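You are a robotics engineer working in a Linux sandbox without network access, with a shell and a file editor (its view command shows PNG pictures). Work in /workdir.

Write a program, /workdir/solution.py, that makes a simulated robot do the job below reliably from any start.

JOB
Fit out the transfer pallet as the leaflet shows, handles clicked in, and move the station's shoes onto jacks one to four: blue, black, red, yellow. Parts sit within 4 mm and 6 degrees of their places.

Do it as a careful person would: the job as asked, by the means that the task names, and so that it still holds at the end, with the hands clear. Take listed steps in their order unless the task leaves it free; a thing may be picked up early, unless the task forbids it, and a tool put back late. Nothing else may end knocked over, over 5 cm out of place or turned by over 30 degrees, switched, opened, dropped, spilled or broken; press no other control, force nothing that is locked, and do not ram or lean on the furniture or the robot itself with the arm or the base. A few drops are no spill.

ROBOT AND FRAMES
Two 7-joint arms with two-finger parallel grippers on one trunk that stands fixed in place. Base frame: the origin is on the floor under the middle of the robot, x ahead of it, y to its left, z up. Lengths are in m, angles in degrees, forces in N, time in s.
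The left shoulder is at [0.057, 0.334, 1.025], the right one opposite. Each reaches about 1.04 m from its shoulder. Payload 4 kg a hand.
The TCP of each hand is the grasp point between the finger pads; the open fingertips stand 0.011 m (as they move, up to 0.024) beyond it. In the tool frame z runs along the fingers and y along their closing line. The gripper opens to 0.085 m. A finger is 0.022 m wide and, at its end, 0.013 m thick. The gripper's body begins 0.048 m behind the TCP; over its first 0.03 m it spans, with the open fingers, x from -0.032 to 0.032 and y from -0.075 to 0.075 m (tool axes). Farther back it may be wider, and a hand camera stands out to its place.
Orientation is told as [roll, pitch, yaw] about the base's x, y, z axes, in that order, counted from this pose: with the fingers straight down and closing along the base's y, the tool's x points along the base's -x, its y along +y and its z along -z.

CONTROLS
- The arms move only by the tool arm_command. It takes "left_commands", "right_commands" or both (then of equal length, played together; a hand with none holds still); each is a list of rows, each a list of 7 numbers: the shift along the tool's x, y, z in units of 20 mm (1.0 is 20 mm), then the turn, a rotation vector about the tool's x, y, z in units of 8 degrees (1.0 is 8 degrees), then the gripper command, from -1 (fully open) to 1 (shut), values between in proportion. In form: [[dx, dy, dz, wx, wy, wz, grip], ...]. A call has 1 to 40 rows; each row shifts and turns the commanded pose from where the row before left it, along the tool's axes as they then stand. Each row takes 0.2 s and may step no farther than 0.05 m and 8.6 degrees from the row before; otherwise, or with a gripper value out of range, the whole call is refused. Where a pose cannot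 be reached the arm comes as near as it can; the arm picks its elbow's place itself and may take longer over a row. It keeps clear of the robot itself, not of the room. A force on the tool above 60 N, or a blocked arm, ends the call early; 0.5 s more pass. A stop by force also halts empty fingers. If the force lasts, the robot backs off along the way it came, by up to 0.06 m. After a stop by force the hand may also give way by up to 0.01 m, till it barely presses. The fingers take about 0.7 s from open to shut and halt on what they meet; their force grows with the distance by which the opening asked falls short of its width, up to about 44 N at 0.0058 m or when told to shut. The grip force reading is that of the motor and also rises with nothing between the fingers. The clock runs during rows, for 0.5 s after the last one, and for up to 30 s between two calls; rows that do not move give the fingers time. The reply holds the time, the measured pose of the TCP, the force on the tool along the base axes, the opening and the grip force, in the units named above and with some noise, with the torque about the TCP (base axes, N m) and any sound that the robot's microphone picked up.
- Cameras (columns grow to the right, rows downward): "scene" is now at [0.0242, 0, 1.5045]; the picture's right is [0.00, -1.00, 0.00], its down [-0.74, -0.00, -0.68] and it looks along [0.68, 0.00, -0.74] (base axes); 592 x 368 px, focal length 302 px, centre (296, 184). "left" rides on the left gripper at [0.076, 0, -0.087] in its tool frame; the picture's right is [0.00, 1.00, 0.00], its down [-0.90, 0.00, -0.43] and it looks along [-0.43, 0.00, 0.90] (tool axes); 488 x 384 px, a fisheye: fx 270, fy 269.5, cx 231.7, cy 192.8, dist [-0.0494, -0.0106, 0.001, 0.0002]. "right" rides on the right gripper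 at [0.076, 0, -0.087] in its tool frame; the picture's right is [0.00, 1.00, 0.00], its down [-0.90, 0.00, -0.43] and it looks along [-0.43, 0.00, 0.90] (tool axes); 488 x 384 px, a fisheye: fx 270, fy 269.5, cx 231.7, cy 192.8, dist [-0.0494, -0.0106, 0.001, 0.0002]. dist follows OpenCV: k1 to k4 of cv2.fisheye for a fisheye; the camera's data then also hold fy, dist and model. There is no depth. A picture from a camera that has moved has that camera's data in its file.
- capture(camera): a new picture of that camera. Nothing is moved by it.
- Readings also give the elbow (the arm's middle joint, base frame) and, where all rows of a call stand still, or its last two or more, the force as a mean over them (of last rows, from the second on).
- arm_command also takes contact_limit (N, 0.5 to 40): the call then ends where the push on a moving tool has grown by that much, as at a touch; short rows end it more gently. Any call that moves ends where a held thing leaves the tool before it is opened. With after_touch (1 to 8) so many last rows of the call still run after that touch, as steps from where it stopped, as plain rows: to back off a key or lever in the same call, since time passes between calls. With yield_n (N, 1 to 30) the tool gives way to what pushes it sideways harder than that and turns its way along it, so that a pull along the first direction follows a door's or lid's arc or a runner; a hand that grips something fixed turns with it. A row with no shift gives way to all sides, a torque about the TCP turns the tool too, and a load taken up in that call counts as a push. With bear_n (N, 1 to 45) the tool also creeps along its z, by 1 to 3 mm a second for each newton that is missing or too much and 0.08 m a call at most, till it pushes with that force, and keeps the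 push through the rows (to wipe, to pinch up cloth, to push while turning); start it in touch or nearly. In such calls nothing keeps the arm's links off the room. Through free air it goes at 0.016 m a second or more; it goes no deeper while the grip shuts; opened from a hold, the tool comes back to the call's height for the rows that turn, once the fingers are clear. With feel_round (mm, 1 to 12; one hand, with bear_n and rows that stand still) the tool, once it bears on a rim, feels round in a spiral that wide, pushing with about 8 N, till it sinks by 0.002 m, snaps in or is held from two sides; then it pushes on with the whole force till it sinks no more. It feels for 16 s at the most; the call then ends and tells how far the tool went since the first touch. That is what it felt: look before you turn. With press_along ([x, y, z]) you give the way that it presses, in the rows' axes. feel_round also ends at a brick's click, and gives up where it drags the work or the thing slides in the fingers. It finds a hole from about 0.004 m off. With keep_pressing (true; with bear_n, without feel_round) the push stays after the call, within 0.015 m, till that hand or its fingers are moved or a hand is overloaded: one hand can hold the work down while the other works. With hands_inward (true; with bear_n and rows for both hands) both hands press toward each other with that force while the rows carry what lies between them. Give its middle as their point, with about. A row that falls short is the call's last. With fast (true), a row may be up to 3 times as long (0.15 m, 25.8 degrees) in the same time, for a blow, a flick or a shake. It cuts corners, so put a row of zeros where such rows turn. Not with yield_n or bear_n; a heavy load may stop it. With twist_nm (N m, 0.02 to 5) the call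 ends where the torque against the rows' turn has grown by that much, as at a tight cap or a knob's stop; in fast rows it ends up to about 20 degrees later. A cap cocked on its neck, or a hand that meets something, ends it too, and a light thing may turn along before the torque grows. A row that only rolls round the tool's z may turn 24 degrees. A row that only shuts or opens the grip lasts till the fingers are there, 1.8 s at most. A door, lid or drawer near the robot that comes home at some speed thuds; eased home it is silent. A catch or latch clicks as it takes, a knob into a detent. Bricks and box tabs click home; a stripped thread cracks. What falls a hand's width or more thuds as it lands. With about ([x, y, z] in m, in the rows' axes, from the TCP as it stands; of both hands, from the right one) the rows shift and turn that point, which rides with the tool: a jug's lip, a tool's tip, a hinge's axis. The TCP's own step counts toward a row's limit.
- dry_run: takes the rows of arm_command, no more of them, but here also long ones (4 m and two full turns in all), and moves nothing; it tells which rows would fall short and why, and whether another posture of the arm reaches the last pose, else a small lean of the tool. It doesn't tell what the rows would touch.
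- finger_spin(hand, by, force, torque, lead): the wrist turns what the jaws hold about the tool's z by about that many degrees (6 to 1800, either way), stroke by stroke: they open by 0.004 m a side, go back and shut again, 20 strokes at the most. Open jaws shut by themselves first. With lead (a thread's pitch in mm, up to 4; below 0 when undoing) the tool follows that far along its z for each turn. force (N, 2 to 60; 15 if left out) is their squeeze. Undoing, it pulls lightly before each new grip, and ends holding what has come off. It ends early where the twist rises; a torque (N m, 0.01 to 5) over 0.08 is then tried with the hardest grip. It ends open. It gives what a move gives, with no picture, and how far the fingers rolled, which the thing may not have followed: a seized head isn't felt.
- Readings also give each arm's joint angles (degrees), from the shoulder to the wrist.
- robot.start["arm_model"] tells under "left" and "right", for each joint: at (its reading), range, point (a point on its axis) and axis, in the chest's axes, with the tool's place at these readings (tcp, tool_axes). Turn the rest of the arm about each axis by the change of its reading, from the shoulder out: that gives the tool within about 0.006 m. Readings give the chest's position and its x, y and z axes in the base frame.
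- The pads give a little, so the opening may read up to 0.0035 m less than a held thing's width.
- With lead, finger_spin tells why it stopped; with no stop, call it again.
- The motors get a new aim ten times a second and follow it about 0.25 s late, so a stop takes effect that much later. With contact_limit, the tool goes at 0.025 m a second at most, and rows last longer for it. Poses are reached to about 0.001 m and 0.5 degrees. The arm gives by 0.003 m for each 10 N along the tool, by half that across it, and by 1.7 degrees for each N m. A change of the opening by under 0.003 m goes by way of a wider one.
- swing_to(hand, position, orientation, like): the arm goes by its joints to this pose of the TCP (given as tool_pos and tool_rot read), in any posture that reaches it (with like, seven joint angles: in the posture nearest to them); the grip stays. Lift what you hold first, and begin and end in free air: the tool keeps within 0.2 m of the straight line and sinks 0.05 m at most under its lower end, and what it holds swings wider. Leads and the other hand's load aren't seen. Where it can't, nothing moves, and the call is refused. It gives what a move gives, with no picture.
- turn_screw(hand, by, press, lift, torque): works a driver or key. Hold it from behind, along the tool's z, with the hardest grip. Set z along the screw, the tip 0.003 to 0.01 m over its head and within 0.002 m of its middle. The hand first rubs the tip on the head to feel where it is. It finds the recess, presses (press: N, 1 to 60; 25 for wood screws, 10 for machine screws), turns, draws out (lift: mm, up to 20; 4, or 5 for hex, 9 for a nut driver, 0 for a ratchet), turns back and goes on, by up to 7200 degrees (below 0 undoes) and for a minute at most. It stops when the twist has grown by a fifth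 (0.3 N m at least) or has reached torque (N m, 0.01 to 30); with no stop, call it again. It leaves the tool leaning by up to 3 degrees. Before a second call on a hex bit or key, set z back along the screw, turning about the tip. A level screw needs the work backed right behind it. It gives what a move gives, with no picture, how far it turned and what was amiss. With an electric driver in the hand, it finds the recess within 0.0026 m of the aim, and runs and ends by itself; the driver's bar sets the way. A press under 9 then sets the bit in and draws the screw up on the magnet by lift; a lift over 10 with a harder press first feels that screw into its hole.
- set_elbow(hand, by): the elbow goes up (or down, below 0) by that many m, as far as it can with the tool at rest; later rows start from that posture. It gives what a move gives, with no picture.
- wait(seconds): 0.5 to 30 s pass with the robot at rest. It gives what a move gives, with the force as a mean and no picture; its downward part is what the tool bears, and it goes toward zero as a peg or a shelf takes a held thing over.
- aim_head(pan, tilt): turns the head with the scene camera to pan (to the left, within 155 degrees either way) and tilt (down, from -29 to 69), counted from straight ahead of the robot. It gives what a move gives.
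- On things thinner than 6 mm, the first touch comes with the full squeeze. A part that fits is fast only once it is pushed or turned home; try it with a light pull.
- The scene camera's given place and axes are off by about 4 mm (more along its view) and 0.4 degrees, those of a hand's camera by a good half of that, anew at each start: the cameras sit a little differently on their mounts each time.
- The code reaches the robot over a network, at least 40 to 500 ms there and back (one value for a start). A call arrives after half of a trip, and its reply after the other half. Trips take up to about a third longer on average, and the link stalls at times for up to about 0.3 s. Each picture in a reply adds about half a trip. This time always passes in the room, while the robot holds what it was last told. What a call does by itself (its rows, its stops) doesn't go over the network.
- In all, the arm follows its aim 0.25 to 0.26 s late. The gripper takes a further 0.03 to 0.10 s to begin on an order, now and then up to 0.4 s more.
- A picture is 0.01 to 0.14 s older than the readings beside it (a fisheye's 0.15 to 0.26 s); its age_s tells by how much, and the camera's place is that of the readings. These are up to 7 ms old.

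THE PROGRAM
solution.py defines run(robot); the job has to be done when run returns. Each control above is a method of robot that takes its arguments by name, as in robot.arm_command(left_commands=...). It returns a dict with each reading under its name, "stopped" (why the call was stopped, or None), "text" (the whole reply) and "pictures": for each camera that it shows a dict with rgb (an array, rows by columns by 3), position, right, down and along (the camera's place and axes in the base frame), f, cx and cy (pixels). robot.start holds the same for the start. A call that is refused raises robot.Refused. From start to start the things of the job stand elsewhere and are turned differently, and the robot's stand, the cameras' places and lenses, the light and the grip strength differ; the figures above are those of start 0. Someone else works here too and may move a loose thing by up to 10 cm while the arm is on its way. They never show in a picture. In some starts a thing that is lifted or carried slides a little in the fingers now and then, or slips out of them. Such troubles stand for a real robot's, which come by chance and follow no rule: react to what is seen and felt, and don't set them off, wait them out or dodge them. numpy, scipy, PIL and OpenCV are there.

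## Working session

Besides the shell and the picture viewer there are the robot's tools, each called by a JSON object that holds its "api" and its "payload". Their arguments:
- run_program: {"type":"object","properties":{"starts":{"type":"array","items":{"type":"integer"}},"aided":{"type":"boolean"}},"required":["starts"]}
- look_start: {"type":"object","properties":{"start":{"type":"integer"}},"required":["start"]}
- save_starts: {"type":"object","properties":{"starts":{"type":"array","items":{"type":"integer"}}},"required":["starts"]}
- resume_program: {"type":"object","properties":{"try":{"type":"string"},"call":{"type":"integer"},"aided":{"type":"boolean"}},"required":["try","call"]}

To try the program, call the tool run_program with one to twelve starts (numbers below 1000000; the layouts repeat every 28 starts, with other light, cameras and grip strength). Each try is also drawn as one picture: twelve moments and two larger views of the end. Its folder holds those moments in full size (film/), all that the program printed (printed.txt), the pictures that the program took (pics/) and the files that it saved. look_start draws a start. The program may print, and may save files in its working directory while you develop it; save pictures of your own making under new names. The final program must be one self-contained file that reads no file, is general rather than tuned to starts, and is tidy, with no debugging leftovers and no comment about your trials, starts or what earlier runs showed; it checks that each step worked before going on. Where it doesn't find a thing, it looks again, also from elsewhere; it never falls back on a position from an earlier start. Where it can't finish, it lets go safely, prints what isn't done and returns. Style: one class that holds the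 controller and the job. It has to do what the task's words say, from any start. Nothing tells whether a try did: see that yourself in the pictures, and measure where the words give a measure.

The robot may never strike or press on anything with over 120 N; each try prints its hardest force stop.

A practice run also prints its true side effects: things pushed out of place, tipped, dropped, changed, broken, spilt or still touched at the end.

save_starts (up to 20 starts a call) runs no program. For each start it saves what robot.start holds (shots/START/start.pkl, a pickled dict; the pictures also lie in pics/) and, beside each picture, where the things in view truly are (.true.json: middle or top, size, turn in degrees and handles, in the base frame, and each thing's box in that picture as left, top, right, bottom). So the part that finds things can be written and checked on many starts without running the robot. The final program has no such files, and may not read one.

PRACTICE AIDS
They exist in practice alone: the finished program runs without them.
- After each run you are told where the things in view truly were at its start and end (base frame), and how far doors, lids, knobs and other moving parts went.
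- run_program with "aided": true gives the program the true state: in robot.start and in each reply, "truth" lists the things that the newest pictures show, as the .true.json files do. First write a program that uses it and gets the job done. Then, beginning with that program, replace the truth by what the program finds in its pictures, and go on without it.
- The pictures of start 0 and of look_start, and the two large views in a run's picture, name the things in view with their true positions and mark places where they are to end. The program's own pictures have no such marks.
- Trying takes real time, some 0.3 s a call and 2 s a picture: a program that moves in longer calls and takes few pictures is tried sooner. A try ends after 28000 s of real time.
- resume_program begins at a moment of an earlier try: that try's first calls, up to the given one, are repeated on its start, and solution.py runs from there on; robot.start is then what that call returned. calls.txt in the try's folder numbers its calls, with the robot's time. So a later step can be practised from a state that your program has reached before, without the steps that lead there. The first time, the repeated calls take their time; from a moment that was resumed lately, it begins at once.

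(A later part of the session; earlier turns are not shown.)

```bash
cd /workdir; cat src/30_vision.py
```

```text
# ---------------------------------------------------------------- pictures

WOOD = np.array([160.0, 130.0, 92.0])


def ramp(value, low, high):
    return np.clip((value - low) / (high - low), 0, 1)


def likenesses(image):
    """For each of the PAINTS, how much each pixel looks like it (0 to 255)."""
    hue, saturation, value = cv2.split(cv2.cvtColor(cv2.GaussianBlur(image, (0, 0), 0.7) / 255, cv2.COLOR_RGB2HSV))

    def near(centre, full, none):
        return ramp(np.abs((hue - centre + 180) % 360 - 180), none, full)

    lit, pale = ramp(value, 0.06, 0.14), ramp(saturation, 0.36, 0.24)
    dim = ramp(saturation * value, 0.13, 0.08)
    maps = {
        'wood': near(33, 8, 14) * ramp(saturation, 0.22, 0.32) * ramp(saturation, 0.72, 0.62) * ramp(value, 0.15, 0.28),
        'room': np.full_like(hue, 0.75),
        'red': near(355, 12, 20) * ramp(saturation, 0.40, 0.55) * lit,
        'orange': near(17, 8, 13) * ramp(saturation - 0.2 * ramp(hue, 19, 27), 0.32, 0.45) * ramp(value, 0.12, 0.25),
        'yellow': near(43, 8, 13) * ramp(saturation, 0.56, 0.68) * lit,
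        'green': near(120, 30, 50) * ramp(saturation, 0.20, 0.38) * lit,
        'mint': near(145, 30, 50) * ramp(saturation, 0.12, 0.24) * lit,
        'blue': near(222, 20, 35) * ramp(saturation, 0.28, 0.45) * ramp(value, 0.03, 0.08),
        'black': dim * ramp(value, 0.34, 0.20),
        'slate': dim * ramp(value, 0.52, 0.40),
        'steel': pale * ramp(value, 0.24, 0.42),
        'grey': pale * ramp(value, 0.14, 0.26),
        'white': pale * ramp(value, 0.24, 0.46)}
    maps['mirror'] = 0.55 + 0.45 * np.maximum(pale, dim)
    maps['paper'] = 1 - maps['wood']
    maps['navy'] = np.maximum(maps['blue'], maps['black'])
    maps['leather'] = np.max([maps[colour] for colour in SHOE_ORDER], axis=0)
    return np.array([(255 * maps[paint]).astype(np.uint8) for paint in PAINTS])


def woody(image):
    hue, saturation, value = cv2.split(cv2.cvtColor(image / 255, cv2.COLOR_RGB2HSV))
    return (np.abs(hue - 34) < 9) & (saturation > 0.28) & (saturation < 0.58) & (value > 0.25)


def develop(picture, gain):
    """A picture without its lens's distortion, its colours balanced on the bench's wood where enough of that shows."""
    image = picture['rgb'].astype(np.float32)
    lens = np.array([[picture['f'], 0, picture['cx']], [0, picture.get('fy', picture['f']), picture['cy']], [0, 0, 1]])
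    valid = np.ones(image.shape[:2], np.uint8)
    wood = woody(image)
    if wood.mean() > 0.04:
        gain = (WOOD / np.median(image[wood], axis=0)).astype(np.float32)
    if 'dist' in picture:
        flat = np.array([[lens[0, 0], 0, 330], [0, lens[0, 0], 225], [0, 0, 1]])
        maps = cv2.fisheye.initUndistortRectifyMap(lens, np.array(picture['dist'], float), np.eye(3), flat, (660, 440), cv2.CV_32FC1)
        image, valid, lens = cv2.remap(image, *maps, cv2.INTER_CUBIC), cv2.remap(valid, *maps, cv2.INTER_NEAREST), flat
        valid &= cv2.circle(np.zeros_like(valid), (330, 225), int(1.3 * flat[0, 0]), 1, -1)
    image = np.maximum(image, 0) * gain
    valid = cv2.erode(valid, np.ones((5, 5)), borderValue=0) > 0
    patches, labels, sizes, _ = cv2.connectedComponentsWithStats(cv2.erode(woody(image).astype(np.uint8), np.ones((3, 3))))
    bench = np.zeros(valid.shape, np.uint8)
    large = np.isin(labels, [k for k in range(1, patches) if sizes[k, cv2.CC_STAT_AREA] > 150])
    if large.any():
        cv2.fillConvexPoly(bench, cv2.convexHull(cv2.findNonZero(large.astype(np.uint8))), 1)
    return SimpleNamespace(image=image, focal=lens[0, 0], centre=lens[:2, 2], valid=valid, gain=gain,
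                           ground=1 - bench, colours=likenesses(image))


def pixels_of(view, local):
    return local[..., :2] / np.maximum(local[..., 2:], 0.002) * view.focal + view.centre.astype(local.dtype)


def project(view, points):
    """Pixels of base-frame points; the view's frame has x to the right, y down and z along the sight."""
    return pixels_of(view, carry(inverse(view.frame), points))


def cells_of(view, local):
    """Flat indices of the pixels that show points of the view's frame; those outside land on its invalid border."""
    rows, columns = view.valid.shape
    pixels = pixels_of(view, local) + 0.5
    return np.clip(pixels[..., 1], 0, rows - 1).astype(np.int32) * columns + np.clip(pixels[..., 0], 0, columns - 1).astype(np.int32)


def in_sight(view, points, slack=0.004):
    local = carry(inverse(view.frame), points)
    return (local[..., 2] > 0.01) & (local[..., 2] < view.depth.ravel()[cells_of(view, local)] + slack)


def expect(view, things):
    """Draws the known things and the hands into a view: how far off they are and how well they explain each pixel."""
    placed = [(thing.shape, thing.frame) for thing in things if thing.frame is not None] + view.hands
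    corners = np.concatenate([carry(inverse(view.frame) @ frame, shape.corners) for shape, frame in placed])
    paints = np.concatenate([shape.paints for shape, _ in placed])
    normals = np.cross(corners[:, 1] - corners[:, 0], corners[:, 2] - corners[:, 0])
    offsets = (normals * corners[:, 0]).sum(axis=1)
    outlines = (16 * pixels_of(view, corners)).astype(np.int32)
    drawn = np.flatnonzero((offsets < 0) & (corners[..., 2].min(axis=1) > 0.004) & (outlines.max(axis=1) > 0).all(axis=1)
                           & (outlines.min(axis=1) < 16 * np.array(view.valid.shape[::-1])).all(axis=1))
    face = np.full(view.valid.shape, len(corners), np.int32)
    for k in drawn[np.argsort(-corners[drawn, :, 2].max(axis=1))].tolist():
        cv2.fillConvexPoly(face, outlines[k], k, cv2.LINE_4, 4)
    planes = np.r_[normals / np.minimum(offsets, -1e-15)[:, None], [(0, 0, 0.1)]].astype(np.float32)
    across, down = ((np.arange(size, dtype=np.float32) - np.float32(middle)) / np.float32(view.focal)
                    for size, middle in zip(face.shape[::-1], view.centre))
    nearness = planes[:, 0][face] * across + planes[:, 1][face] * down[:, None] + planes[:, 2][face]
    depth = np.maximum(1 / np.maximum(nearness, 0.1), np.r_[corners[..., 2].min(axis=1), 0].astype(np.float32)[face])
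    view.depth = cv2.erode(np.where(view.valid, depth, np.float32(0)), np.ones((3, 3)))
    paint = np.where(face < len(corners), np.r_[paints, 0][face], view.ground)
    view.explained = np.take_along_axis(view.colours, paint[None], 0)[0]
    return view


# ---------------------------------------------------------------- finding a thing by its colours

def probed(view, shape, frames):
    """For each pose and probe of a mesh: how much it shows (1 in all for a whole view), how like its paint its pixel
    is, and how well that pixel is explained already."""
    eye = carry(inverse(frames), view.frame[:3, 3]) - shape.middle
    points = carry((inverse(view.frame) @ frames).astype(np.float32), shape.probes)
    cells = cells_of(view, points)
    weight = shape.shown[(eye @ WAYS.T).argmax(axis=1)] * ((points[..., 2] < view.depth.ravel()[cells] + 0.006) & (points[..., 2] > 0.01))
    return (weight, view.colours.ravel()[cells + shape.probe_paints * view.valid.size] / np.float32(255),
            view.explained.ravel()[cells] / np.float32(255))


def evidence(views, shape, frames):
    """For each pose, how much better the mesh explains the pixels it covers than what is known does."""
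    return sum((weight * (like - explained - 0.08)).sum(axis=1) for weight, like, explained in (probed(view, shape, frames) for view in views))


def resemblance(views, shape, frame, paints=PAINTS):
    """How like their paints the mesh's visible patches of these paints are, and how much of them shows."""
    weight, like, _ = np.concatenate([probed(view, shape, frame[None]) for view in views], axis=1)
    weight = weight * np.isin(shape.probe_paints, [PAINTS.index(paint) for paint in paints])
    return (weight * like).sum() / (weight.sum() + 0.002), weight.sum()


def climb(merit, starts, middle, errors, rounds=(60, 30, 16, 10, 6, 4, 3)):
    """Improves the best of many starting poses by trying ever smaller random changes; returns the best few."""
    chance = np.random.default_rng(len(starts))
    frames, merits = starts, merit(starts)
    for number, keep in enumerate(rounds):
        frames = frames[np.argsort(-merits)[:keep]]
        steps = chance.normal(size=(len(frames), 20 + 8 * number, 6)) * errors * 0.75 ** number
        steps[:, 0] = 0
        centres = carry(frames, middle)[:, None]
        turns = spin(steps[..., 3:].reshape(-1, 3)).reshape(*steps.shape[:2], 3, 3)
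        tried = pose(centres + steps[..., :3], turns) @ pose(-centres) @ frames[:, None]
        scores = merit(tried.reshape(-1, 4, 4)).reshape(steps.shape[:2])
        frames, merits = tried[np.arange(len(frames)), scores.argmax(axis=1)], scores.max(axis=1)
    return frames[np.argsort(-merits)]


def clusters(views, paints, grid, spread, count):
    """The places in a grid of points where most views show one of the paints and nothing known accounts for it."""
    votes, voters = np.zeros((2, *grid.shape[:3]), np.float32)
    for view in views:
        fresh = np.maximum(view.colours[[PAINTS.index(paint) for paint in paints]].max(axis=0).astype(np.float32) - view.explained, 0)
        local = carry(inverse(view.frame), grid)
        cells = cells_of(view, local)
        seen = (local[..., 2] > 0.02) & (local[..., 2] < view.depth.ravel()[cells])
        votes += seen * np.sqrt(cv2.blur(fresh / 255, (5, 5)).ravel()[cells].clip(0, 1))
        voters += seen
    density = gaussian_filter((votes / (voters + 0.7)) ** 4, spread, mode='nearest')
    peaks = (density == maximum_filter(density, 5)) & (density > 0.002)
    return grid[peaks][np.argsort(-density[peaks])[:count]]


# ---------------------------------------------------------------- placing a thing by its edges

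def sample(image, pixels):
    return cv2.remap(image, pixels.astype(np.float32), None, cv2.INTER_LINEAR, borderMode=cv2.BORDER_REPLICATE)


def edge_matches(view, shape, frame, reach):
    """Pairs the visible edges of a mesh with edges in the picture that lie within reach pixels across them."""
    eye = carry(inverse(frame), view.frame[:3, 3])
    facing = (np.einsum('ij,ij->i', shape.normals, eye - shape.corners[:, 0]) > 0)[shape.sides]
    index = np.flatnonzero((facing[:, 0] != facing[:, 1]) | (shape.sharp & facing[:, 0]))
    index = index[in_sight(view, carry(frame, shape.edge[index]))]
    index = index[~hidden(eye, shape.edge[index], shape.corners)]
    if not len(index):
        return None
    points, facing = carry(frame, shape.edge[index] + shape.warp[index]), facing[index]
    near = np.where(facing[:, 0], shape.sides[index, 0], shape.sides[index, 1])
    far = shape.sides[index].sum(axis=1) - near
    pixels = project(view, points)
    along = project(view, points + MM * shape.tangents[index] @ frame[:3, :3].T) - pixels
    normals = unit(along[:, ::-1] * (1, -1))
    inward = project(view, points + 0.05 * (carry(frame, shape.corners[near].mean(axis=1)) - points)) - pixels
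    normals *= -np.sign(np.einsum('ij,ij->i', normals, inward) + 1e-12)[:, None]
    offsets = np.arange(-reach - 2, reach + 2.1, 0.5)
    line = pixels[:, None] + offsets[:, None] * normals[:, None]
    profile = sum(sample(view.image, line + side * unit(along)[:, None]) for side in (-1, 0, 1)) / 3
    strength = np.linalg.norm(profile[:, 2:] - profile[:, :-2], axis=2)[:, 3:-3]
    inner, outer = np.zeros((2, *line.shape[:2]))
    for paint in set(shape.paints[near]) | set(shape.paints[far]):
        likeness = sample(view.colours[paint], line) / 255
        inner[shape.paints[near] == paint] = likeness[shape.paints[near] == paint]
        outer[shape.paints[far] == paint] = likeness[shape.paints[far] == paint]
    beyond = np.where((facing.all(axis=1) & (near != far))[:, None], outer[:, 8:], 1 - inner[:, 8:])
    likely = (0.1 + 0.9 * inner[:, :-8]) * (0.4 + 0.6 * beyond)
    offsets = offsets[4:-4]
    merit = np.sqrt(strength) * likely * np.exp(-0.5 * (offsets / (0.9 * reach)) ** 2)
    merit[:, 1:-1] *= (strength[:, 1:-1] >= strength[:, :-2]) & (strength[:, 1:-1] >= strength[:, 2:])
    best, row = 1 + merit[:, 1:-1].argmax(axis=1), np.arange(len(index))
    before, peak, after = (strength[row, best + k] for k in (-1, 0, 1))
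    miss = offsets[best] + np.clip(0.25 * (after - before) / (2 * peak - before - after + 1e-6), -0.25, 0.25)
    slope = np.stack([((project(view, points + 0.1 * MM * axis) - pixels) * normals).sum(axis=1) for axis in np.eye(3)], 1)
    scale = view.focal * MM / np.linalg.norm(points - view.frame[:3, 3], axis=1)
    return SimpleNamespace(index=index, points=points, slope=slope / (0.1 * MM), miss=miss, scale=scale,
                           weight=ramp(peak, 3, 14) * likely[row, best] * (merit[row, best] > 0),
                           length=np.minimum(np.linalg.norm(along, axis=1) / scale, 1))


def robust(found, reach):
    """Least-squares weights of edge matches. Far ones count less, and so do very close views, where the mesh's own errors show."""
    weight = found.weight * found.length / (1 + (found.miss / max(0.5, 0.35 * reach)) ** 2) ** 1.5
    return weight / (1 + (0.55 * found.scale) ** 4) ** 0.5


def nudged(frame, twist, axes):
    """The frame shifted along and turned about the given axes."""
    return axes @ pose(twist[:3], spin(twist[3:])) @ inverse(axes) @ frame


def twist_rows(found, axes):
    local = found.slope @ axes[:3, :3]
    return np.c_[local, np.cross(carry(inverse(axes), found.points), local)]


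def leeway(*values):
    """Expected errors: three shifts in mm and three turns in degrees."""
    return np.r_[np.multiply(values[:3], MM), np.radians(values[3:])]


def fit(views, shape, start, errors, axes=None, reaches=(8, 6, 4, 3, 2, 2)):
    """Moves a mesh onto its edges in the views. Returns the pose and the share of its edges that agree."""
    axes = pose(carry(start, shape.middle)) if axes is None else axes
    frame, twist, agreeing = start, np.zeros(6), 0.0
    for reach in reaches:
        matches = [found for found in (edge_matches(view, shape, frame, reach) for view in views) if found]
        if not matches:
            return frame, 0.0
        normal, gradient = np.diag(errors ** -2.0), -twist / errors ** 2
        for found in matches:
            rows, weight = twist_rows(found, shifted(axes, axes[:3, :3] @ twist[:3])), robust(found, reach)
            normal, gradient = normal + rows.T * weight @ rows, gradient + rows.T * weight @ found.miss
        twist = twist + np.linalg.solve(normal, gradient)
        frame = nudged(start, twist, axes)
        agreeing = (sum((found.length * np.sqrt(found.weight) * (np.abs(found.miss) < 0.8 + 0.4 * found.scale)).sum() for found in matches)
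                    / (5 + sum(found.length.sum() for found in matches)))
    return frame, agreeing


def as_seen(view, shape, frame):
    """The mesh with its edges drawn onto those that a picture shows at a known pose, which takes out the mesh's own errors."""
    found, warp = edge_matches(view, shape, frame, 4), shape.warp.copy()
    if found:
        warp[found.index] = found.slope @ frame[:3, :3] * ((found.weight > 0.02) * found.miss / (found.slope ** 2).sum(axis=1))[:, None]
    return SimpleNamespace(**{**vars(shape), 'warp': warp})


def edge_shift(view, shape, before, after):
    """By how many pixels a mesh's visible edges move across themselves from one pose to another."""
    found = edge_matches(view, shape, after, 2)
    return np.abs((found.slope * (found.points - carry(before @ inverse(after), found.points))).sum(axis=1) * found.weight).max() if found else 0.0


def calibrate(views, shape, start):
    """Fits a level mesh and the mounting of the cameras together. Returns the mesh's pose and each camera's error."""
    cameras = sorted({view.camera for view in views})
    errors = np.r_[leeway(30, 30, 10, 0.02, 0.02, 5), np.tile(leeway(3, 3, 5, 0.3, 0.3, 0.3), len(cameras)),
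                   np.tile(leeway(0.4, 0.4, 0.4, 0.06, 0.06, 0.06), len(views))]
    axes, state = pose(start[:3, 3]), np.zeros(len(errors))
    blocks = np.arange(len(errors)).reshape(-1, 6)
    for reach in (14, 10, 7, 5, 3, 2, 2, 2):
        normal, gradient = np.diag(errors ** -2.0), -state / errors ** 2
        for view, own in zip(views, blocks[1 + len(cameras):]):
            mount, trial = blocks[1 + cameras.index(view.camera)], SimpleNamespace(**vars(view))
            trial.frame = nudged(view.frame, state[mount] + state[own], view.frame)
            found = edge_matches(trial, shape, nudged(start, state[:6], axes), reach)
            if found:
                rows, weight = np.zeros((len(found.miss), len(errors))), robust(found, reach)
                rows[:, :6] = twist_rows(found, axes)
                rows[:, mount] = rows[:, own] = -twist_rows(found, trial.frame)
                normal, gradient = normal + rows.T * weight @ rows, gradient + rows.T * weight @ found.miss
        state = state + np.linalg.solve(normal, gradient)
    return nudged(start, state[:6], axes), {camera: pose(state[own[:3]], spin(state[own[3:]])) for camera, own in zip(cameras, blocks[1:])}
```

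```bash
cd /workdir; cat src/35_find.py; cat src/45_grips.py
```

```text
# ---------------------------------------------------------------- searching the bench

TELLTALES = {'shoe': ('red', 'yellow', 'blue', 'white', 'mint'), 'handle': ('orange',), 'rest': ('green',), 'post': ('steel', 'navy')}
SURE, STILL, PLAIN = 0.52, 0.46, 0.72     # least quality of a find; least match of a known thing; a match beyond doubt
CELL = 0.005
PLAN = np.stack(np.meshgrid(np.arange(0.2, 1.4, CELL), np.arange(-1.1, 1.1, CELL), [0.0], indexing='ij'), axis=-1)[:, :, 0]


def plan_cells(points):
    """Where points lie in maps of the room as seen from above."""
    index = ((points[..., :2] - PLAN[0, 0, :2]) / CELL + 0.5).astype(int)
    return index[..., 0].clip(0, PLAN.shape[0] - 1), index[..., 1].clip(0, PLAN.shape[1] - 1)


def bench_map(views, height):
    """How far each cell of the plan lies inside the outline of the wooden top."""
    wood = np.zeros(PLAN.shape[:2], np.uint8)
    for view in views:
        cells = cells_of(view, carry(inverse(view.frame), PLAN + UP * height))
        wood |= (view.colours[PAINTS.index('wood')].ravel()[cells] > 200) & view.valid.ravel()[cells]
    _, labels, sizes, _ = cv2.connectedComponentsWithStats(cv2.morphologyEx(wood, cv2.MORPH_OPEN, np.ones((3, 3))))
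    top = (labels == 1 + sizes[1:, cv2.CC_STAT_AREA].argmax()).astype(np.uint8)
    cv2.fillConvexPoly(top, cv2.convexHull(cv2.findNonZero(top)), 1)
    return CELL * (cv2.distanceTransform(top, cv2.DIST_L2, 3) - cv2.distanceTransform(1 - top, cv2.DIST_L2, 3))


def nearest_views(views, point, count=5):
    """The closest views that show the neighbourhood of a point."""
    around = point + 0.02 * WAYS[:75:5]
    showing = [view for view in views if in_sight(view, around).mean() > 0.3]
    return sorted(showing, key=lambda view: np.linalg.norm(view.frame[:3, 3] - point))[:count]


def judged(views, shape, frame, agreeing):
    """A pose, how much of the thing shows, how well colours and edges match, and how sure a find it would be."""
    like, covered = resemblance(views, shape, frame)
    gained = evidence(views, shape, frame[None])[0] / (covered + 0.1)
    return SimpleNamespace(frame=frame, covered=covered, like=like, agreeing=agreeing, match=0.5 * like + 0.5 * agreeing,
                           quality=0.25 * like + 0.25 * gained + 0.5 * agreeing)


def merit_of(found):
    return found.quality * min(found.covered, 4) ** 0.3


def refine(views, shape, start, reaches=(8, 6, 4, 3, 2, 2)):
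    """Fits a resting thing near a pose, and sets it exactly upright if its edges allow that."""
    frame, agreeing = fit(views, shape, start, leeway(6, 6, 6, 8, 8, 8), reaches=reaches)
    if frame[2, 2] > 0.94:
        straight = pose(carry(frame, shape.middle), turn('z', heading(frame))) @ pose(-shape.middle)
        straight, share = fit(views, shape, straight, leeway(3, 3, 3, 0.01, 0.01, 5), reaches=(5, 3, 2, 2))
        if share > agreeing - 0.06:
            frame, agreeing = straight, share
    return judged(views, shape, frame, agreeing)


def follow(views, shape, start, errors, axes=None):
    """Refits a thing in close views."""
    return judged(views, shape, *fit(views, shape, start, errors, axes, reaches=(14, 9, 6, 4, 3, 2, 2)))


def track(views, shape, start, errors, axes=None):
    """Follows a thing; where that fits poorly, other starts within its leeway are tried too."""
    axes = pose(carry(start, shape.middle)) if axes is None else axes
    best = follow(views, shape, start, errors, axes)
    if best.match < PLAIN:
        twists = np.random.default_rng(0).normal(size=(1500, 6)) * errors * 1.5
        starts = axes @ pose(twists[:, :3], spin(twists[:, 3:])) @ inverse(axes) @ start
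        likely = starts[np.argsort(-evidence(views, shape, starts))[:4]]
        other = max((follow(views, shape, frame, errors, axes) for frame in likely), key=merit_of)
        best = other if other.match > best.match + 0.05 and merit_of(other) > merit_of(best) else best
    return best


def hop(fitted, best, shape, errors, tries):
    """Improves a find by fitting it anew from starts that are scattered about the best pose so far."""
    for twist in np.random.default_rng(tries).normal(size=(tries, 6)) * errors * np.resize((1.5, 1, 0.6), (tries, 1)):
        best = max(best, fitted(nudged(best.frame, twist, pose(carry(best.frame, shape.middle)))), key=merit_of)
    return best


def polish(views, shape, start):
    """Fits a resting thing that may lie or lean well off a pose."""
    best = refine(views, shape, start)
    if best.match < PLAIN:
        frames = climb(lambda frames: evidence(views, shape, frames), np.array([start] * 8), shape.middle, leeway(6, 6, 6, 7, 7, 7),
                       rounds=(8, 8, 6, 4, 3, 2, 2))
        best = max(best, *(refine(views, shape, frame) for frame in frames), key=merit_of)
    if best.match < PLAIN and best.quality > 0.7 * SURE:
        best = hop(lambda frame: refine(views, shape, frame), best, shape, leeway(2, 2, 2, 3, 3, 3), 6)
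    return best


def find_fixture(views, name, height, nearest, farthest):
    """A level thing that faces the robot, with its origin at a height and between two distances ahead."""
    shape, telltale = shape_of(name), {'pallet': 'yellow', 'leaflet': 'paper'}.get(name, 'slate')

    def merit(frames):
        return evidence(views, shape, frames)

    def fitted(frame):
        seen = judged(views, shape, *fit(views, shape, frame, leeway(20, 20, 0.2, 0.01, 0.01, 4), reaches=(12, 8, 5, 3, 2)))
        seen.quality *= 0.5 + 0.5 * resemblance(views, shape, seen.frame, [telltale])[0]
        return seen

    places = list(product(np.arange(nearest, farthest, 0.02), np.arange(-0.65, 0.65, 0.03), [height]))
    starts = pose(np.array(places)[:, None], turn('z', np.arange(-20, 21, 10))).reshape(-1, 4, 4)
    starts, found = starts[np.argsort(-merit(starts))], []
    while len(starts) and len(found) < 6:
        close = np.linalg.norm(starts[:, :3, 3] - starts[0, :3, 3], axis=1) < 0.12
        found.append(fitted(climb(merit, starts[close][:12], shape.middle, leeway(10, 15, 0, 0, 0, 3), rounds=(12, 6, 4, 2, 1, 1))[0]))
        starts = starts[~close]
    return hop(fitted, max(found, key=merit_of), shape, leeway(15, 25, 0, 0, 0, 7), 90 if name == 'leaflet' else 6)


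def find_near(views, shape, point, paint, bench):
    """The best pose, in any attitude, of a thing that shows a paint at about that point."""
    own = shape.probe_paints == PAINTS.index('leather' if paint in SHOE_ORDER else paint)
    outline = shape.vertices[thinned(shape.vertices, 30)]

    def merit(frames):
        lowest = carry(frames, outline)[..., 2].min(axis=1) - bench
        return evidence(views, shape, frames) - len(views) * (ramp(lowest, 0, -0.03) + 0.3 * ramp(lowest, 0.025, 0.15))

    starts = pose(point, ATTITUDES) @ pose(-shape.probes[own].mean(axis=0))
    resting = shifted(starts, UP * (bench - carry(starts, outline)[..., 2].min(axis=1))[:, None])
    spread = 3 + 80 * shape.radius
    frames = climb(merit, np.r_[starts[::2], resting], shape.middle, leeway(spread, spread, spread, 9, 9, 9))
    return max((refine(views, shape, frame) for frame in frames), key=merit_of).frame

# ---------------------------------------------------------------- grips

# Where a part may be pinched: a point (mm), the axis along which the fingers close, and a cost for that place.
SITES = {
    'handle': [((0, 0, 53.5), 'y', 0), ((-22, 0, 53.5), 'y', 1), ((22, 0, 53.5), 'y', 1),
               ((-18, 0, 53.5), 'z', 0.3), ((18, 0, 53.5), 'z', 0.3), ((-40, 0, 20), 'x', 1.5), ((40, 0, 20), 'x', 1.5)],
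    'post': [((0, 0, 47), 'y', 0), ((0, 0, 44.5), 'x', 0.6), ((0, 0, 18), 'y', 0.3), ((0, 0, 18), 'x', 0.4)],
    'rest': [((0, 0, 84), 'x', 0), ((0, 0, 92), 'y', 0.2), ((0, 0, 62), 'x', 0.2), ((0, 0, 62), 'y', 0.2),
             ((0, 0, 25), 'x', 0.4), ((0, 0, 25), 'y', 0.4)],
    'shoe': [*(((x, 0, 65), closing, 0.6 * (closing == 'aslant')) for x in (-6, -18, -30) for closing in ('waist', 'aslant')),
             ((-92, 0, 73), 'y', 0), ((-14, 0, 14), 'y', 1.0), ((-96, 2, 68), 'z', 0)]}
CLOSING = {'x': turn('z', 90), 'y': np.eye(3), 'z': turn('x', 90), 'waist': turn('z', 3.5), 'aslant': turn('ZX', 3.5, 7)}
SHOE_SAG = ((-120, -95, -75, -58, -46, -34, -26, -18, -8, 10),      # the x (mm) at which the pads touch a shoe, and the cost of
            (6.0, 4.0, 3.5, 6.0, 1.0, 0.0, 0.0, 0.5, 2.5, 6.0))     # the sagging or squeezing out that comes of it
DEPTHS = ((18, 0), (10, 0.1), (3, 0.5), (-3, 1.0))      # fingertips beyond the site (mm), and the cost of so shallow a grip
SLACKS = ((0.026, 0), (0.016, 0.2), (0.010, 0.6), (0.006, 0.7))     # opening beyond the part's width, and the cost of so little
APPROACH = 0.07
DETOUR, HAND_OVER, LAST_RESORT = 3.0, 3.5, 40.0        # what it costs to set a part down, to pass it on, and to see no way on
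FIELD_CORNER, FIELD_CELL, FIELD_SIZE = np.array([-0.092, 0.0, -0.40], np.float32), 0.002, (114, 56, 230)


@lru_cache(maxsize=None)
def hand_field(opening):
    """Distances (mm) from the space that the hand sweeps on its way in, over a grid on one side of the tool frame.
    They count less toward the wrist, whose place is less exact than that of the fingers."""
    grid = FIELD_CORNER + np.moveaxis(np.indices(FIELD_SIZE, np.float32), 0, -1) * np.float32(FIELD_CELL)
    field = np.full(FIELD_SIZE, 25, np.float32)
    for frame, half in zip(*hand_blocks(opening)):
        extent = np.abs(frame[:3, :3]) @ half + 0.045
        low, high = (((frame[:3, 3] + side * extent - FIELD_CORNER) / FIELD_CELL).astype(int).clip(0) for side in (-1, 1))
        near = tuple(map(slice, low, high + 1))
        outside = np.maximum(np.abs(carry(inverse(frame), grid[near])) - half, 0)
        field[near] = np.minimum(field[near], np.linalg.norm(outside, axis=-1) / MM - 20 * ramp(grid[near][..., 2], -0.07, -0.28))
    cells = 2 * round(APPROACH / FIELD_CELL / 2)
    field = minimum_filter1d(field, cells + 1, axis=2, mode='nearest', origin=-cells // 2)
    field[:, :, 0] = 25
    return field.clip(0).round().astype(np.uint8)


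def whole(opening):
    """An opening in mm, rounded to one of a few steps."""
    return np.minimum(4 * np.round(np.asarray(opening) / MM / 4), WIDEST / MM).astype(int)


def room(tools, openings, points):
    """For each tool pose and opening, the least distance (m) between the points and the hand on its way in."""
    gaps = np.zeros(len(tools))
    for k, (frame, opening) in enumerate(zip(inverse(tools).astype(np.float32), whole(openings))):
        local = carry(frame, points)
        local[:, 1] = np.abs(local[:, 1])
        cells = ((local - FIELD_CORNER) / np.float32(FIELD_CELL) + 0.5).astype(np.int32)
        gaps[k] = hand_field(opening).take(np.ravel_multi_index(cells.T, FIELD_SIZE, mode='clip')).min(initial=25) * MM
    return gaps


def pinched(shape, tips):
    """Width and middle of what lies between the pads when the fingertips are at a pose, and how much of it (square mm)
    lies flat on a pad; none counts if the two contacts are so far aslant that it would twist out."""
    points, facing = carry(inverse(tips), shape.skin), shape.skin_normals @ tips[:3, 1]
    between = (np.abs(points[:, 0]) < 0.011) & (points[:, 2] < 0) & (points[:, 2] > -0.036) & (np.abs(points[:, 1]) < 0.042)
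    if between.sum() < 6:
        return 0.0, np.zeros(3), 0
    low, high = points[between, 1].min(), points[between, 1].max()
    one, other = between & (points[:, 1] < low + 0.002), between & (points[:, 1] > high - 0.002)
    opposed = np.linalg.norm(points[one, None, ::2] - points[other, ::2], axis=2).min() < 0.003 + 0.25 * (high - low)
    middle = (points[one].mean(axis=0) + points[other].mean(axis=0)) / 2 * (1, 0, 1) + (0, (high + low) / 2, 0)
    return high - low, middle, opposed * min((facing[one] < -0.88).sum(), (facing[other] > 0.88).sum()) * shape.grain ** 2


def rough_sites(kind, shape):
    """Places all over a part, for when it lies so that none of the usual ones is free."""
    points = [shape.skin[np.linalg.norm(shape.skin - seed, axis=1) < 0.025].mean(axis=0) for seed in shape.skin[thinned(shape.skin, 14)]]
    closings = [*(CLOSING[axis] for axis in 'xyz'), *(turn('x', roll) for roll in (30, 60, 120, 150) if kind == 'shoe')]
    return [(point, closing, np.linalg.norm(point - shape.skin.mean(axis=0)) / 0.025) for point, closing in product(points, closings)]


@lru_cache(maxsize=None)
def grips_of(kind, rough=False):
    """All ways to hold a part: the tool's pose in the part's frame, the width held, and a cost."""
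    shape = shape_of('leather' if kind == 'shoe' else kind)
    sites = [(np.multiply(point, MM), CLOSING[axis], cost) for point, axis, cost in SITES[kind]]
    sites += rough_sites(kind, shape) if rough else []
    angles, skews = (range(0, 360, 24), (0, -12, 12)) if rough else (range(0, 360, 10 if kind == 'shoe' else 15), (0,))
    frames, widths, costs = [], [], []
    for (point, closing, cost), angle, skew, (depth, shallow) in product(sites, angles, skews, DEPTHS[rough:]):
        tips = pose(point, closing @ turn('YX', angle, skew)) @ pose((0, 0, depth * MM))
        if point[0] < -0.06 and abs(tips[0, 2]) > 0.72:       # taken end on, a shoe's tapering toe squeezes out
            continue
        width, middle, touching = pinched(shape, tips)
        tool = tips @ pose((0, middle[1], -fingertip(width)))
        if kind == 'shoe':
            cost += np.interp(carry(tips, middle)[0] / MM, *SHOE_SAG) + 1.5 * ramp(abs(tips[0, 2]), 0.5, 0.15)
        if touching > 20 and width < 0.072 and room(tool[None], [width + 0.012], shape.skin)[0] >= 0.003:
            frames += [tool, tool @ pose(rotation=turn('z', 180))]
            widths += [width] * 2
            costs += [cost + shallow + abs(skew) / 5 + 0.8 * ramp(touching, 160, 20)] * 2
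    return SimpleNamespace(frames=np.array(frames), widths=np.array(widths), costs=np.array(costs), margin=0.002 if rough else 0.004)


def rate(grips, frame, obstacles, bench, wanted=True, release=False):
    """What it costs each hand to grip a part that rests at a pose, or to release it there, and the best opening for each grip."""
    tools, margin = frame @ grips.frames, min(grips.margin, 0.002) if release else grips.margin
    costs = np.array([strain(hand, tools) for hand in HANDS]) + 0.25 * (np.degrees(np.arccos(-tools[:, 2, 2].clip(-1, 1))) / 45) ** 2
    usable = np.flatnonzero((np.isfinite(costs) & wanted).any(axis=0))
    lowest = np.array([carry(tools[k], hand_shape(whole(grips.widths[k]).item()).skin)[:, 2].min() for k in usable]) - bench
    usable, lowest = usable[lowest > grips.margin - 0.003], lowest[lowest > grips.margin - 0.003]
    obstacles = obstacles[np.linalg.norm(obstacles - frame[:3, 3], axis=1) < 0.32]
    crowding, openings = np.full(len(tools), np.inf), np.zeros(len(tools))
    for slack, price in SLACKS[:3 + release]:
        todo = crowding[usable] > price + 0.1
        opening = whole(grips.widths[usable[todo]] + slack) * MM
        gaps = room(tools[usable[todo]], opening, obstacles)
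        cost = np.where(gaps >= margin, price + 3 * ramp(gaps, 0.014, 0.002) ** 2 + 0.5 * ramp(lowest[todo], 0.005, 0), np.inf)
        better = cost < crowding[usable[todo]]
        crowding[usable[todo][better]], openings[usable[todo][better]] = cost[better], opening[better]
    return costs + crowding, openings


def alike(frames, frame, distance=0.012, degrees=20):
    return ((np.linalg.norm(frames[..., :3, 3] - frame[:3, 3], axis=-1) < distance)
            & ((frames[..., :3, :3] * frame[:3, :3]).sum(axis=(-1, -2)) > 1 + 2 * np.cos(np.radians(degrees))))


def varied(grips, costs, count=70):
    """Indices of the cheapest grips, leaving out those much like a cheaper one."""
    left, chosen = np.argsort(costs)[:np.isfinite(costs).sum()], []
    while len(left) and len(chosen) < count:
        chosen.append(left[0])
        left = left[~alike(grips.frames[left], grips.frames[left[0]])]
    return np.array(chosen, int)


def reaching_over(hand, tools):
    """How awkward tool poses are for an arm that has to keep to its own side of the other."""
    own_side = -SIDE[hand] * tools[..., 1, 2]
    return np.where(own_side > 0.15, strain(hand, tools) + 2 * ramp(own_side, 0.6, 0.15) + 4 * ramp(tools[..., 2, 2], -0.3, 0.5), np.inf)


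def meetings(giver, spots, spot_costs, given, given_costs, taken, taken_costs):
    """For some of the giving hand's grips, the cheapest way to pass a part on at one of some poses: what that and the other
    hand's grip cost, both grips' indices and the pose."""
    def gaps(moving, some, standing, one):
        skin = carry(standing.frames[one], hand_shape(whole(standing.widths[one]).item()).skin)
        return room(moving.frames[some], moving.widths[some] + SLACKS[0][0], skin)

    gives, takes = varied(given, given_costs), varied(taken, taken_costs)
    if len(gives) and len(takes):
        gap = np.minimum([gaps(taken, takes, given, g) for g in gives], np.transpose([gaps(given, gives, taken, t) for t in takes]))
        pairs = np.where(gap > 0.005 + given.margin, 3 * ramp(gap, 0.025, 0.008), np.inf) + taken_costs[takes]
        tools = spots @ taken.frames[takes, None]
        taking = (reaching_over(OTHER[giver], tools) + reaching_over(OTHER[giver], shifted(backed(tools, APPROACH), UP * 0.02))) / 2
        for g, costs, giving in zip(gives, pairs, reaching_over(giver, spots @ given.frames[gives, None])):
            totals = costs[:, None] + (HAND_OVER + spot_costs + 0.5 * giving) + 0.5 * taking
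            t, spot = np.unravel_index(totals.argmin(), totals.shape)
            yield totals[t, spot], g, takes[t], spots[spot]
```

```bash
cd /workdir; cat dev/ov.sh dev/sh.sh; cat dev/trace.py; cat dev/t55.py
```

```text
#!/bin/bash
# ov.sh run [from to] : overview
awk -v a=${2:-0} -v b=${3:-99999} '{ if (match($0,/#[0-9]+/)) n=substr($0,RSTART+1,RLENGTH-1)+0; if (n>=a && n<=b) print }' /workdir/runs/$1/log.txt | grep -E "fetch|INJECT|FLOOR|SETBACK|search ->|abandon|push|lose |hand_over|set_down|press|VERDICT|END|Error" | sed 's/^ *//; s/ t[0-9]* / /; s/ z \[[^]]*\] y \[[^]]*\]//; s/\[0 0 0\]//; s/ str / s/; s/ cost / c/' | cut -c1-${4:-120}
#!/bin/bash
# sh.sh run from to : log lines between two call numbers
awk -v a=$2 -v b=$3 '{ if (match($0,/#[0-9]+/)) n=substr($0,RSTART+1,RLENGTH-1)+0; else if (match($0,/pic [0-9]+/)) n=substr($0,RSTART+4,RLENGTH-4)+0; if (n>=a && n<=b) print }' /workdir/runs/$1/log.txt | grep -v "refit" | sed 's/^ *//; s/hold vs grip //; s/arm_command ! //' | cut -c1-${4:-150}

import pickle, time, base64, zlib, traceback
np.set_printoptions(precision=1, suppress=True, linewidth=220)
LOG = open('log.txt', 'w')
RESUME = None
STOP_AFTER = None
STATES = None
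START = None
SETBACKS, MOST_SETBACKS_DEV, FLOOR = [], 18, {}


def log(*a):
    LOG.write(' '.join(str(v) for v in a) + '\n'); LOG.flush()


def ypr(f):
    return Rotation.from_matrix(f[:3, :3]).as_euler('ZYX', degrees=True)


def vec(v, d=1):
    return '[' + ' '.join('%g' % (round(float(x), d) + 0) for x in v) + ']'


def show(f):
    return vec(f[:3, 3] * 1000, 0) + vec(ypr(f), 0)


def delta(a, b, axes=None):
    R = np.eye(3) if axes is None else axes[:3, :3]
    return vec((b - a)[:3, 3] @ R * 1000) + vec(np.degrees(spin_of(b[:3, :3] @ a[:3, :3].T)) @ R)


class Proxy:
    def __init__(s, robot):
        s.r, s.start, s.Refused, s.n, s.t, s.pic, s.truth = robot, robot.start, robot.Refused, 0, 0, None, None

    def __getattr__(s, name):
        def call(**k):
            s.n += 1
            rep = getattr(s.r, name)(**k)
            s.t = rep.get('t', s.t)
            if name == 'capture':
                s.pic, s.truth = rep['pictures'][k['camera']], rep.get('truth')
                for t in s.truth or []:
                    kind = next((w for w in TELLTALES if w in t['name']), None)
                    if kind and t['centre'][2] < 0.1 and all(np.linalg.norm(np.subtract(t['centre'], c)) > 0.1 for c in FLOOR.setdefault(kind, [])):
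                        FLOOR[kind].append(t['centre']); log('  #%d FLOOR' % s.n, kind)
            extra = [l for l in rep['text'].split('\n') if l and not l.startswith(('t:', 'left_', 'right_', 'chest', 'head', 'left joints', 'right joints', 'stops so'))]
            extra = [l for l in extra if 'as much as was asked' not in l]
            if name != 'capture' and extra:
                log('      #%d' % s.n, name, '!', ' / '.join(extra)[:300])
            return rep
        return call


def nameof(shape):
    return next(n for n in ('handle', 'post', 'rest', 'pallet', 'station', 'rack', 'leaflet', 'leather', *SHOE_ORDER) if shape_of(n).corners is shape.corners)


DEPTH = [0]


def logged(plain, label):
    def tracked(views, shape, start, errors, axes=None):
        DEPTH[0] += 1
        try:
            seen = plain(views, shape, start, errors, axes)
        finally:
            DEPTH[0] -= 1
        if not DEPTH[0]:
            mid = pose(shape.middle)
            log('    ' + label, nameof(shape), 'pic', '+'.join(str(v.number) for v in views), 'm%.2f l%.2f c%.1f' % (seen.match, seen.like, seen.covered),
                'pads' if axes is not None else 'base', delta(start @ mid, seen.frame @ mid, axes), truth_of(nameof(shape), seen.frame @ mid) if axes is None else '')
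            for v in views:
                pickle.dump((v.number, nameof(shape), start, errors, axes, seen.frame, [(nameof(t.shape), t.frame) for t in JOB.things() if t.shape.corners is not shape.corners or t.frame is not start]), TRACKS); TRACKS.flush()
        return seen
    return tracked


track, follow = logged(track, 'track'), logged(follow, 'follow')


def truth_of(name, mid):
    T = [t for t in JOB.robot.truth or [] if kind_of(name) in t['name']]
    if not T:
        return ''
    t = min(T, key=lambda t: np.linalg.norm(mid[:3, 3] - t['centre']))
    return 'T%s y%g t%s' % (vec((mid[:3, 3] - t['centre']) * 1000), t['yaw'], t['tilt'])


TRACKS, LOOKS = open('tracks.pkl', 'wb'), open('looks.pkl', 'wb')


def wrap(name, describe=None, result=None, indent=1):
    plain = getattr(Job, name)

    def method(self, *a, **k):
        if describe:
            log('  ' * indent + '#%d t%.0f' % (self.robot.n, self.robot.t), name, describe(self, *a, **k))
        T = time.time()
        try:
            r = plain(self, *a, **k)
        except RuntimeError as e:
            if indent == 0:
                log('  SETBACK', e)
                SETBACKS.append(e)
                if len(SETBACKS) > MOST_SETBACKS_DEV:
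                    raise KeyboardInterrupt
            raise
        if result:
            log('  ' * indent + '#%d' % self.robot.n, name, '->', result(self, r, *a, **k), '(%.0fs)' % (time.time() - T) if time.time() - T > 3 else '')
        return r
    setattr(Job, name, method)


def tooldesc(hand, tool):
    z = tool[:3, 2]
    return 'tilt %.0f az %.0f str %.1f' % (np.degrees(np.arccos(np.clip(-z[2], -1, 1))), np.degrees(np.arctan2(z[1], z[0])), strain(hand, tool))


def gdesc(g):
    return 'at %s z %s y %s w %.0f o %.0f' % (vec(carry(g.frame, (0, 0, fingertip(g.width))) * 1000, 0), vec(g.frame[:3, 2]), vec(g.frame[:3, 1]), g.width * 1000, g.opening * 1000)


def senddesc(s, r, hand, poses, **k):
    return '%s n%d %s %s F%s w%.1f %s' % (hand, len(poses), 'ok' if r else 'STOP', vec(s.measured(hand)[:3, 3] * 1000, 1), vec(s.force(hand)), s.width(hand) * 1000, k.get('contact_limit', ''))


def snapshot(s):
    state = {k: v for k, v in vars(s).items() if k not in ('robot', 'reply', 'parts', 'fixtures')}
    state['parts'] = [{k: (getattr(v, 'warp', None) if k == 'seeming' else v) for k, v in vars(p).items() if k != 'shape'} for p in s.parts]
    state['fixtures'] = {n: {k: v for k, v in vars(f).items() if k != 'shape'} for n, f in s.fixtures.items()}
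    state['inland'] = s.inland.astype(np.float16)
    state['n'] = s.robot.n
    open('state%04d.z' % s.robot.n, 'wb').write(zlib.compress(pickle.dumps(state)))


step0, look0 = Job.step, Job.look


def step(s):
    for p in s.parts:
        if DROP and p.frame is None and 0 < p.searches < MOST_SEARCHES and len(FLOOR.get(p.kind, [])) > sum(q.searches >= MOST_SEARCHES for q in s.lost(p.kind)):
            p.searches = MOST_SEARCHES
    snapshot(s)
    if STOP_AFTER and s.robot.n > STOP_AFTER:
        raise KeyboardInterrupt
    return step0(s)


def look(s, camera):
    v = look0(s, camera)
    v.number = s.robot.n
    pickle.dump((v.number, {k: x for k, x in s.robot.pic.items() if k != 'rgb'}, camera, v.frame, v.gain, dict(s.aim), {h: s.width(h) for h in HANDS},
                 {h: s.reply[h + '_elbow'] for h in HANDS}, [(nameof(t.shape), t.frame) for t in s.things()], s.robot.truth, s.bench), LOOKS); LOOKS.flush()
    return v


Job.step, Job.look = step, look
VERBOSE = False
send0 = Job.send


DROP = 0
LUCK = np.random.default_rng()


def send(s, hand, poses, **k):
    if s.load(hand) and len(poses) > 9 and not k and np.ptp(poses[:, :2, 3], axis=0).max() > 0.08 and LUCK.random() < DROP * (2 if s.load(hand).kind == 'shoe' else 1):
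        cut = LUCK.integers(2, len(poses) - 1)
        send0(s, hand, poses[:cut])
        log('  #%d INJECT' % s.robot.n, show(s.load(hand).frame))
        rows = [[0] * 6 + [max(-1, 1 - 2 * (s.width(hand) + 0.014) / WIDEST)]] * 3 + [[0] * 6 + [1]] * 2
        s.take(s.robot.arm_command(**{hand + '_commands': rows}))
        s.feel_load(hand)
        poses = poses[cut:]
    r = send0(s, hand, poses, **k)
    if VERBOSE or not r:
        log('      #%d' % s.robot.n, senddesc(s, r, hand, poses, **k))
    return r


Job.send = send
wrap('unwind', lambda s, hand: '%s %s' % (hand, s.reply[hand + '_joint angles']), lambda s, r, hand: s.reply[hand + '_joint angles'], 2)
wrap('sight_load', None, lambda s, r, p: 'hold vs grip ' + delta(inverse(p.grip) @ pose(p.shape.middle), p.hold @ pose(p.shape.middle)) + ' ' + truth_of(p.name, p.frame @ pose(p.shape.middle)) + ' UNSURE' * bool(p.unsure), 2)
wrap('survey', lambda s: '', lambda s, r: '\n' + '\n'.join('     %s %s' % (nameof(t.shape), show(t.frame)) for t in s.things()), 0)
wrap('fetch', lambda s, p, plan: '%s %s cost %.1f ' % (p.name, show(p.frame), plan.cost) + ('%s %s %s' % (plan.hand, gdesc(plan.grip), tooldesc(plan.hand, p.frame @ plan.grip.frame)) if np.isfinite(plan.cost) else ''), None, 0)
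wrap('deliver', lambda s, p: p.name, None, 0)
wrap('search', lambda s, p: p.name, lambda s, r, p: ' '.join(q.name for q in s.parts if q.frame is None) + '| ' + (show(p.frame) if p.frame is not None else ''), 0)
wrap('check', lambda s: '', None, 0)
wrap('hand_over', lambda s, p, plan: 'cost %.1f %s' % (plan.cost, gdesc(plan.taking)))
wrap('set_down', lambda s, p, plan: 'cost %.1f %s %s %s' % (plan.cost, plan.target.base, show(plan.target.frame), tooldesc(p.hand, plan.target.frame @ inverse(p.hold))))
wrap('insert', None, lambda s, r, p, seat, *a: '%s %s' % (r, delta(seat, p.frame)), 2)
wrap('lose', lambda s, p: '%s %s' % (p.name, show(p.frame) if p.frame is not None else ''), None, 2)
wrap('abandon', lambda s, p: p.name)
wrap('inspect', lambda s, p: p.name)
wrap('measure_load', None, lambda s, r, p: '%s hold vs grip %s %s bar %.2f' % (r, delta(inverse(p.grip) @ pose(p.shape.middle), p.hold @ pose(p.shape.middle)), truth_of(p.name, p.frame @ pose(p.shape.middle)), p.bar), 2)
wrap('press', lambda s, p: p.name, lambda s, r, p: p.clicked, 0)
wrap('push', lambda s, p, plan: '%s %s cost %.1f at %s %s %s' % (p.name, vec(plan.way * 1000, 0), plan.cost, vec(carry(plan.tool, (0, 0, 0.025)) * 1000, 0), plan.hand, tooldesc(plan.hand, plan.tool)))
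wrap('attach', None, lambda s, r, hand, p, g: 'grip force %s width %.1f bar %.2f' % (s.reply[hand + '_grasp_force'], s.width(hand) * 1000, p.bar), 2)
refit0 = Job.refit


def refit(s, views, name, errors):
    before = s.fixtures[name].frame
    r = refit0(s, views, name, errors)
    log('    refit', name, r, delta(before, s.fixtures[name].frame))
    return r


Job.refit = refit


def verdict(j):
    if not j.robot.truth:
        return
    T = j.robot.capture(camera='scene')['truth']
    y0 = round(j.fixtures['pallet'].frame[1, 3] / 0.05 - 0.1) * 0.05 + 0.005
    out = []
    for name, place in PLACES:
        mid = np.array([0.76, y0, 0.764]) + carry(place, shape_of(name).middle)
        own = [t for t in T if kind_of(name) in t['name']]
        if own:
            t = min(own, key=lambda t: np.linalg.norm(mid - t['centre']))
            d, yaw = np.linalg.norm(mid - t['centre']) * 1000, t['yaw'] % 90
            out.append('%s %.0f/%.0f/%s%s' % (name[:3], d, min(yaw, 90 - yaw), t['tilt'], '!' * bool(d > 4 or min(yaw, 90 - yaw) > 5 or t['tilt'] > 5)))
    log('VERDICT', ' '.join(out))


def run(robot):
    global JOB, RESUME, START
    if STATES:
        small = cv2.resize(robot.start['pictures']['scene']['rgb'], (12, 8), interpolation=cv2.INTER_AREA).astype(float)
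        _, START, RESUME = min(STATES, key=lambda s: np.abs(small - s[0]).sum())
    proxy = Proxy(robot)
    if 'left_tool_pos' not in robot.start:
        proxy.start = proxy.wait(seconds=0.5)
    JOB = j = Job(proxy)
    if RESUME:
        state = pickle.loads(zlib.decompress(base64.b64decode(RESUME)))
        for p, q in zip(j.parts, state.pop('parts')):
            vars(p).update(q)
            p.seeming = SimpleNamespace(**{**vars(p.shape), 'warp': p.seeming}) if np.shape(p.seeming)[1:] == (3,) else p.shape
        j.fixtures = {n: SimpleNamespace(shape=shape_of(n), **f) for n, f in state.pop('fixtures').items()}
        j.robot.n += state.pop('n')
        vars(j).update(state)
        j.inland = j.inland.astype(np.float32)
        if STATES:
            j.robot.n, j.aim = 0, {h: j.measured(h) for h in HANDS}
    T = time.time()
    try:
        globals().get('experiment', Job.run)(j)
    except KeyboardInterrupt:
        pass
    except Exception:
        log(traceback.format_exc())
        raise
    try:
        verdict(j)
    except Exception:
        log(traceback.format_exc())
    log('END calls %d t %.0f real %.0f cpu %.0f' % (j.robot.n, j.robot.t, time.time() - T, time.process_time()))
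from replay import *
for name in sys.argv[1:]:
    r=Run(name); ns=[n for n in r.looks if n<=54][:9 if '157' in name else 17]; V=[r.view(n,[]) for n in ns]
    p=find_fixture(V[:9],'pallet',0.764,0.55,0.95); s=shape_of('pallet')
    f,err=calibrate(V,s,p.frame)
    for v in V: v.frame=v.frame@err[v.camera]
    seen=judged(V,s,*fit(V,s,f,leeway(*[.1]*6),reaches=(2,)))
    print(name,'q %.2f -> agree %.2f match %.2f'%(p.quality,seen.agreeing,seen.match),(f[:3,3]*1000).round(1),ypr(f).round(1),{c:(e[:3,3]*1000).round(1).tolist() for c,e in err.items()},flush=True)
```

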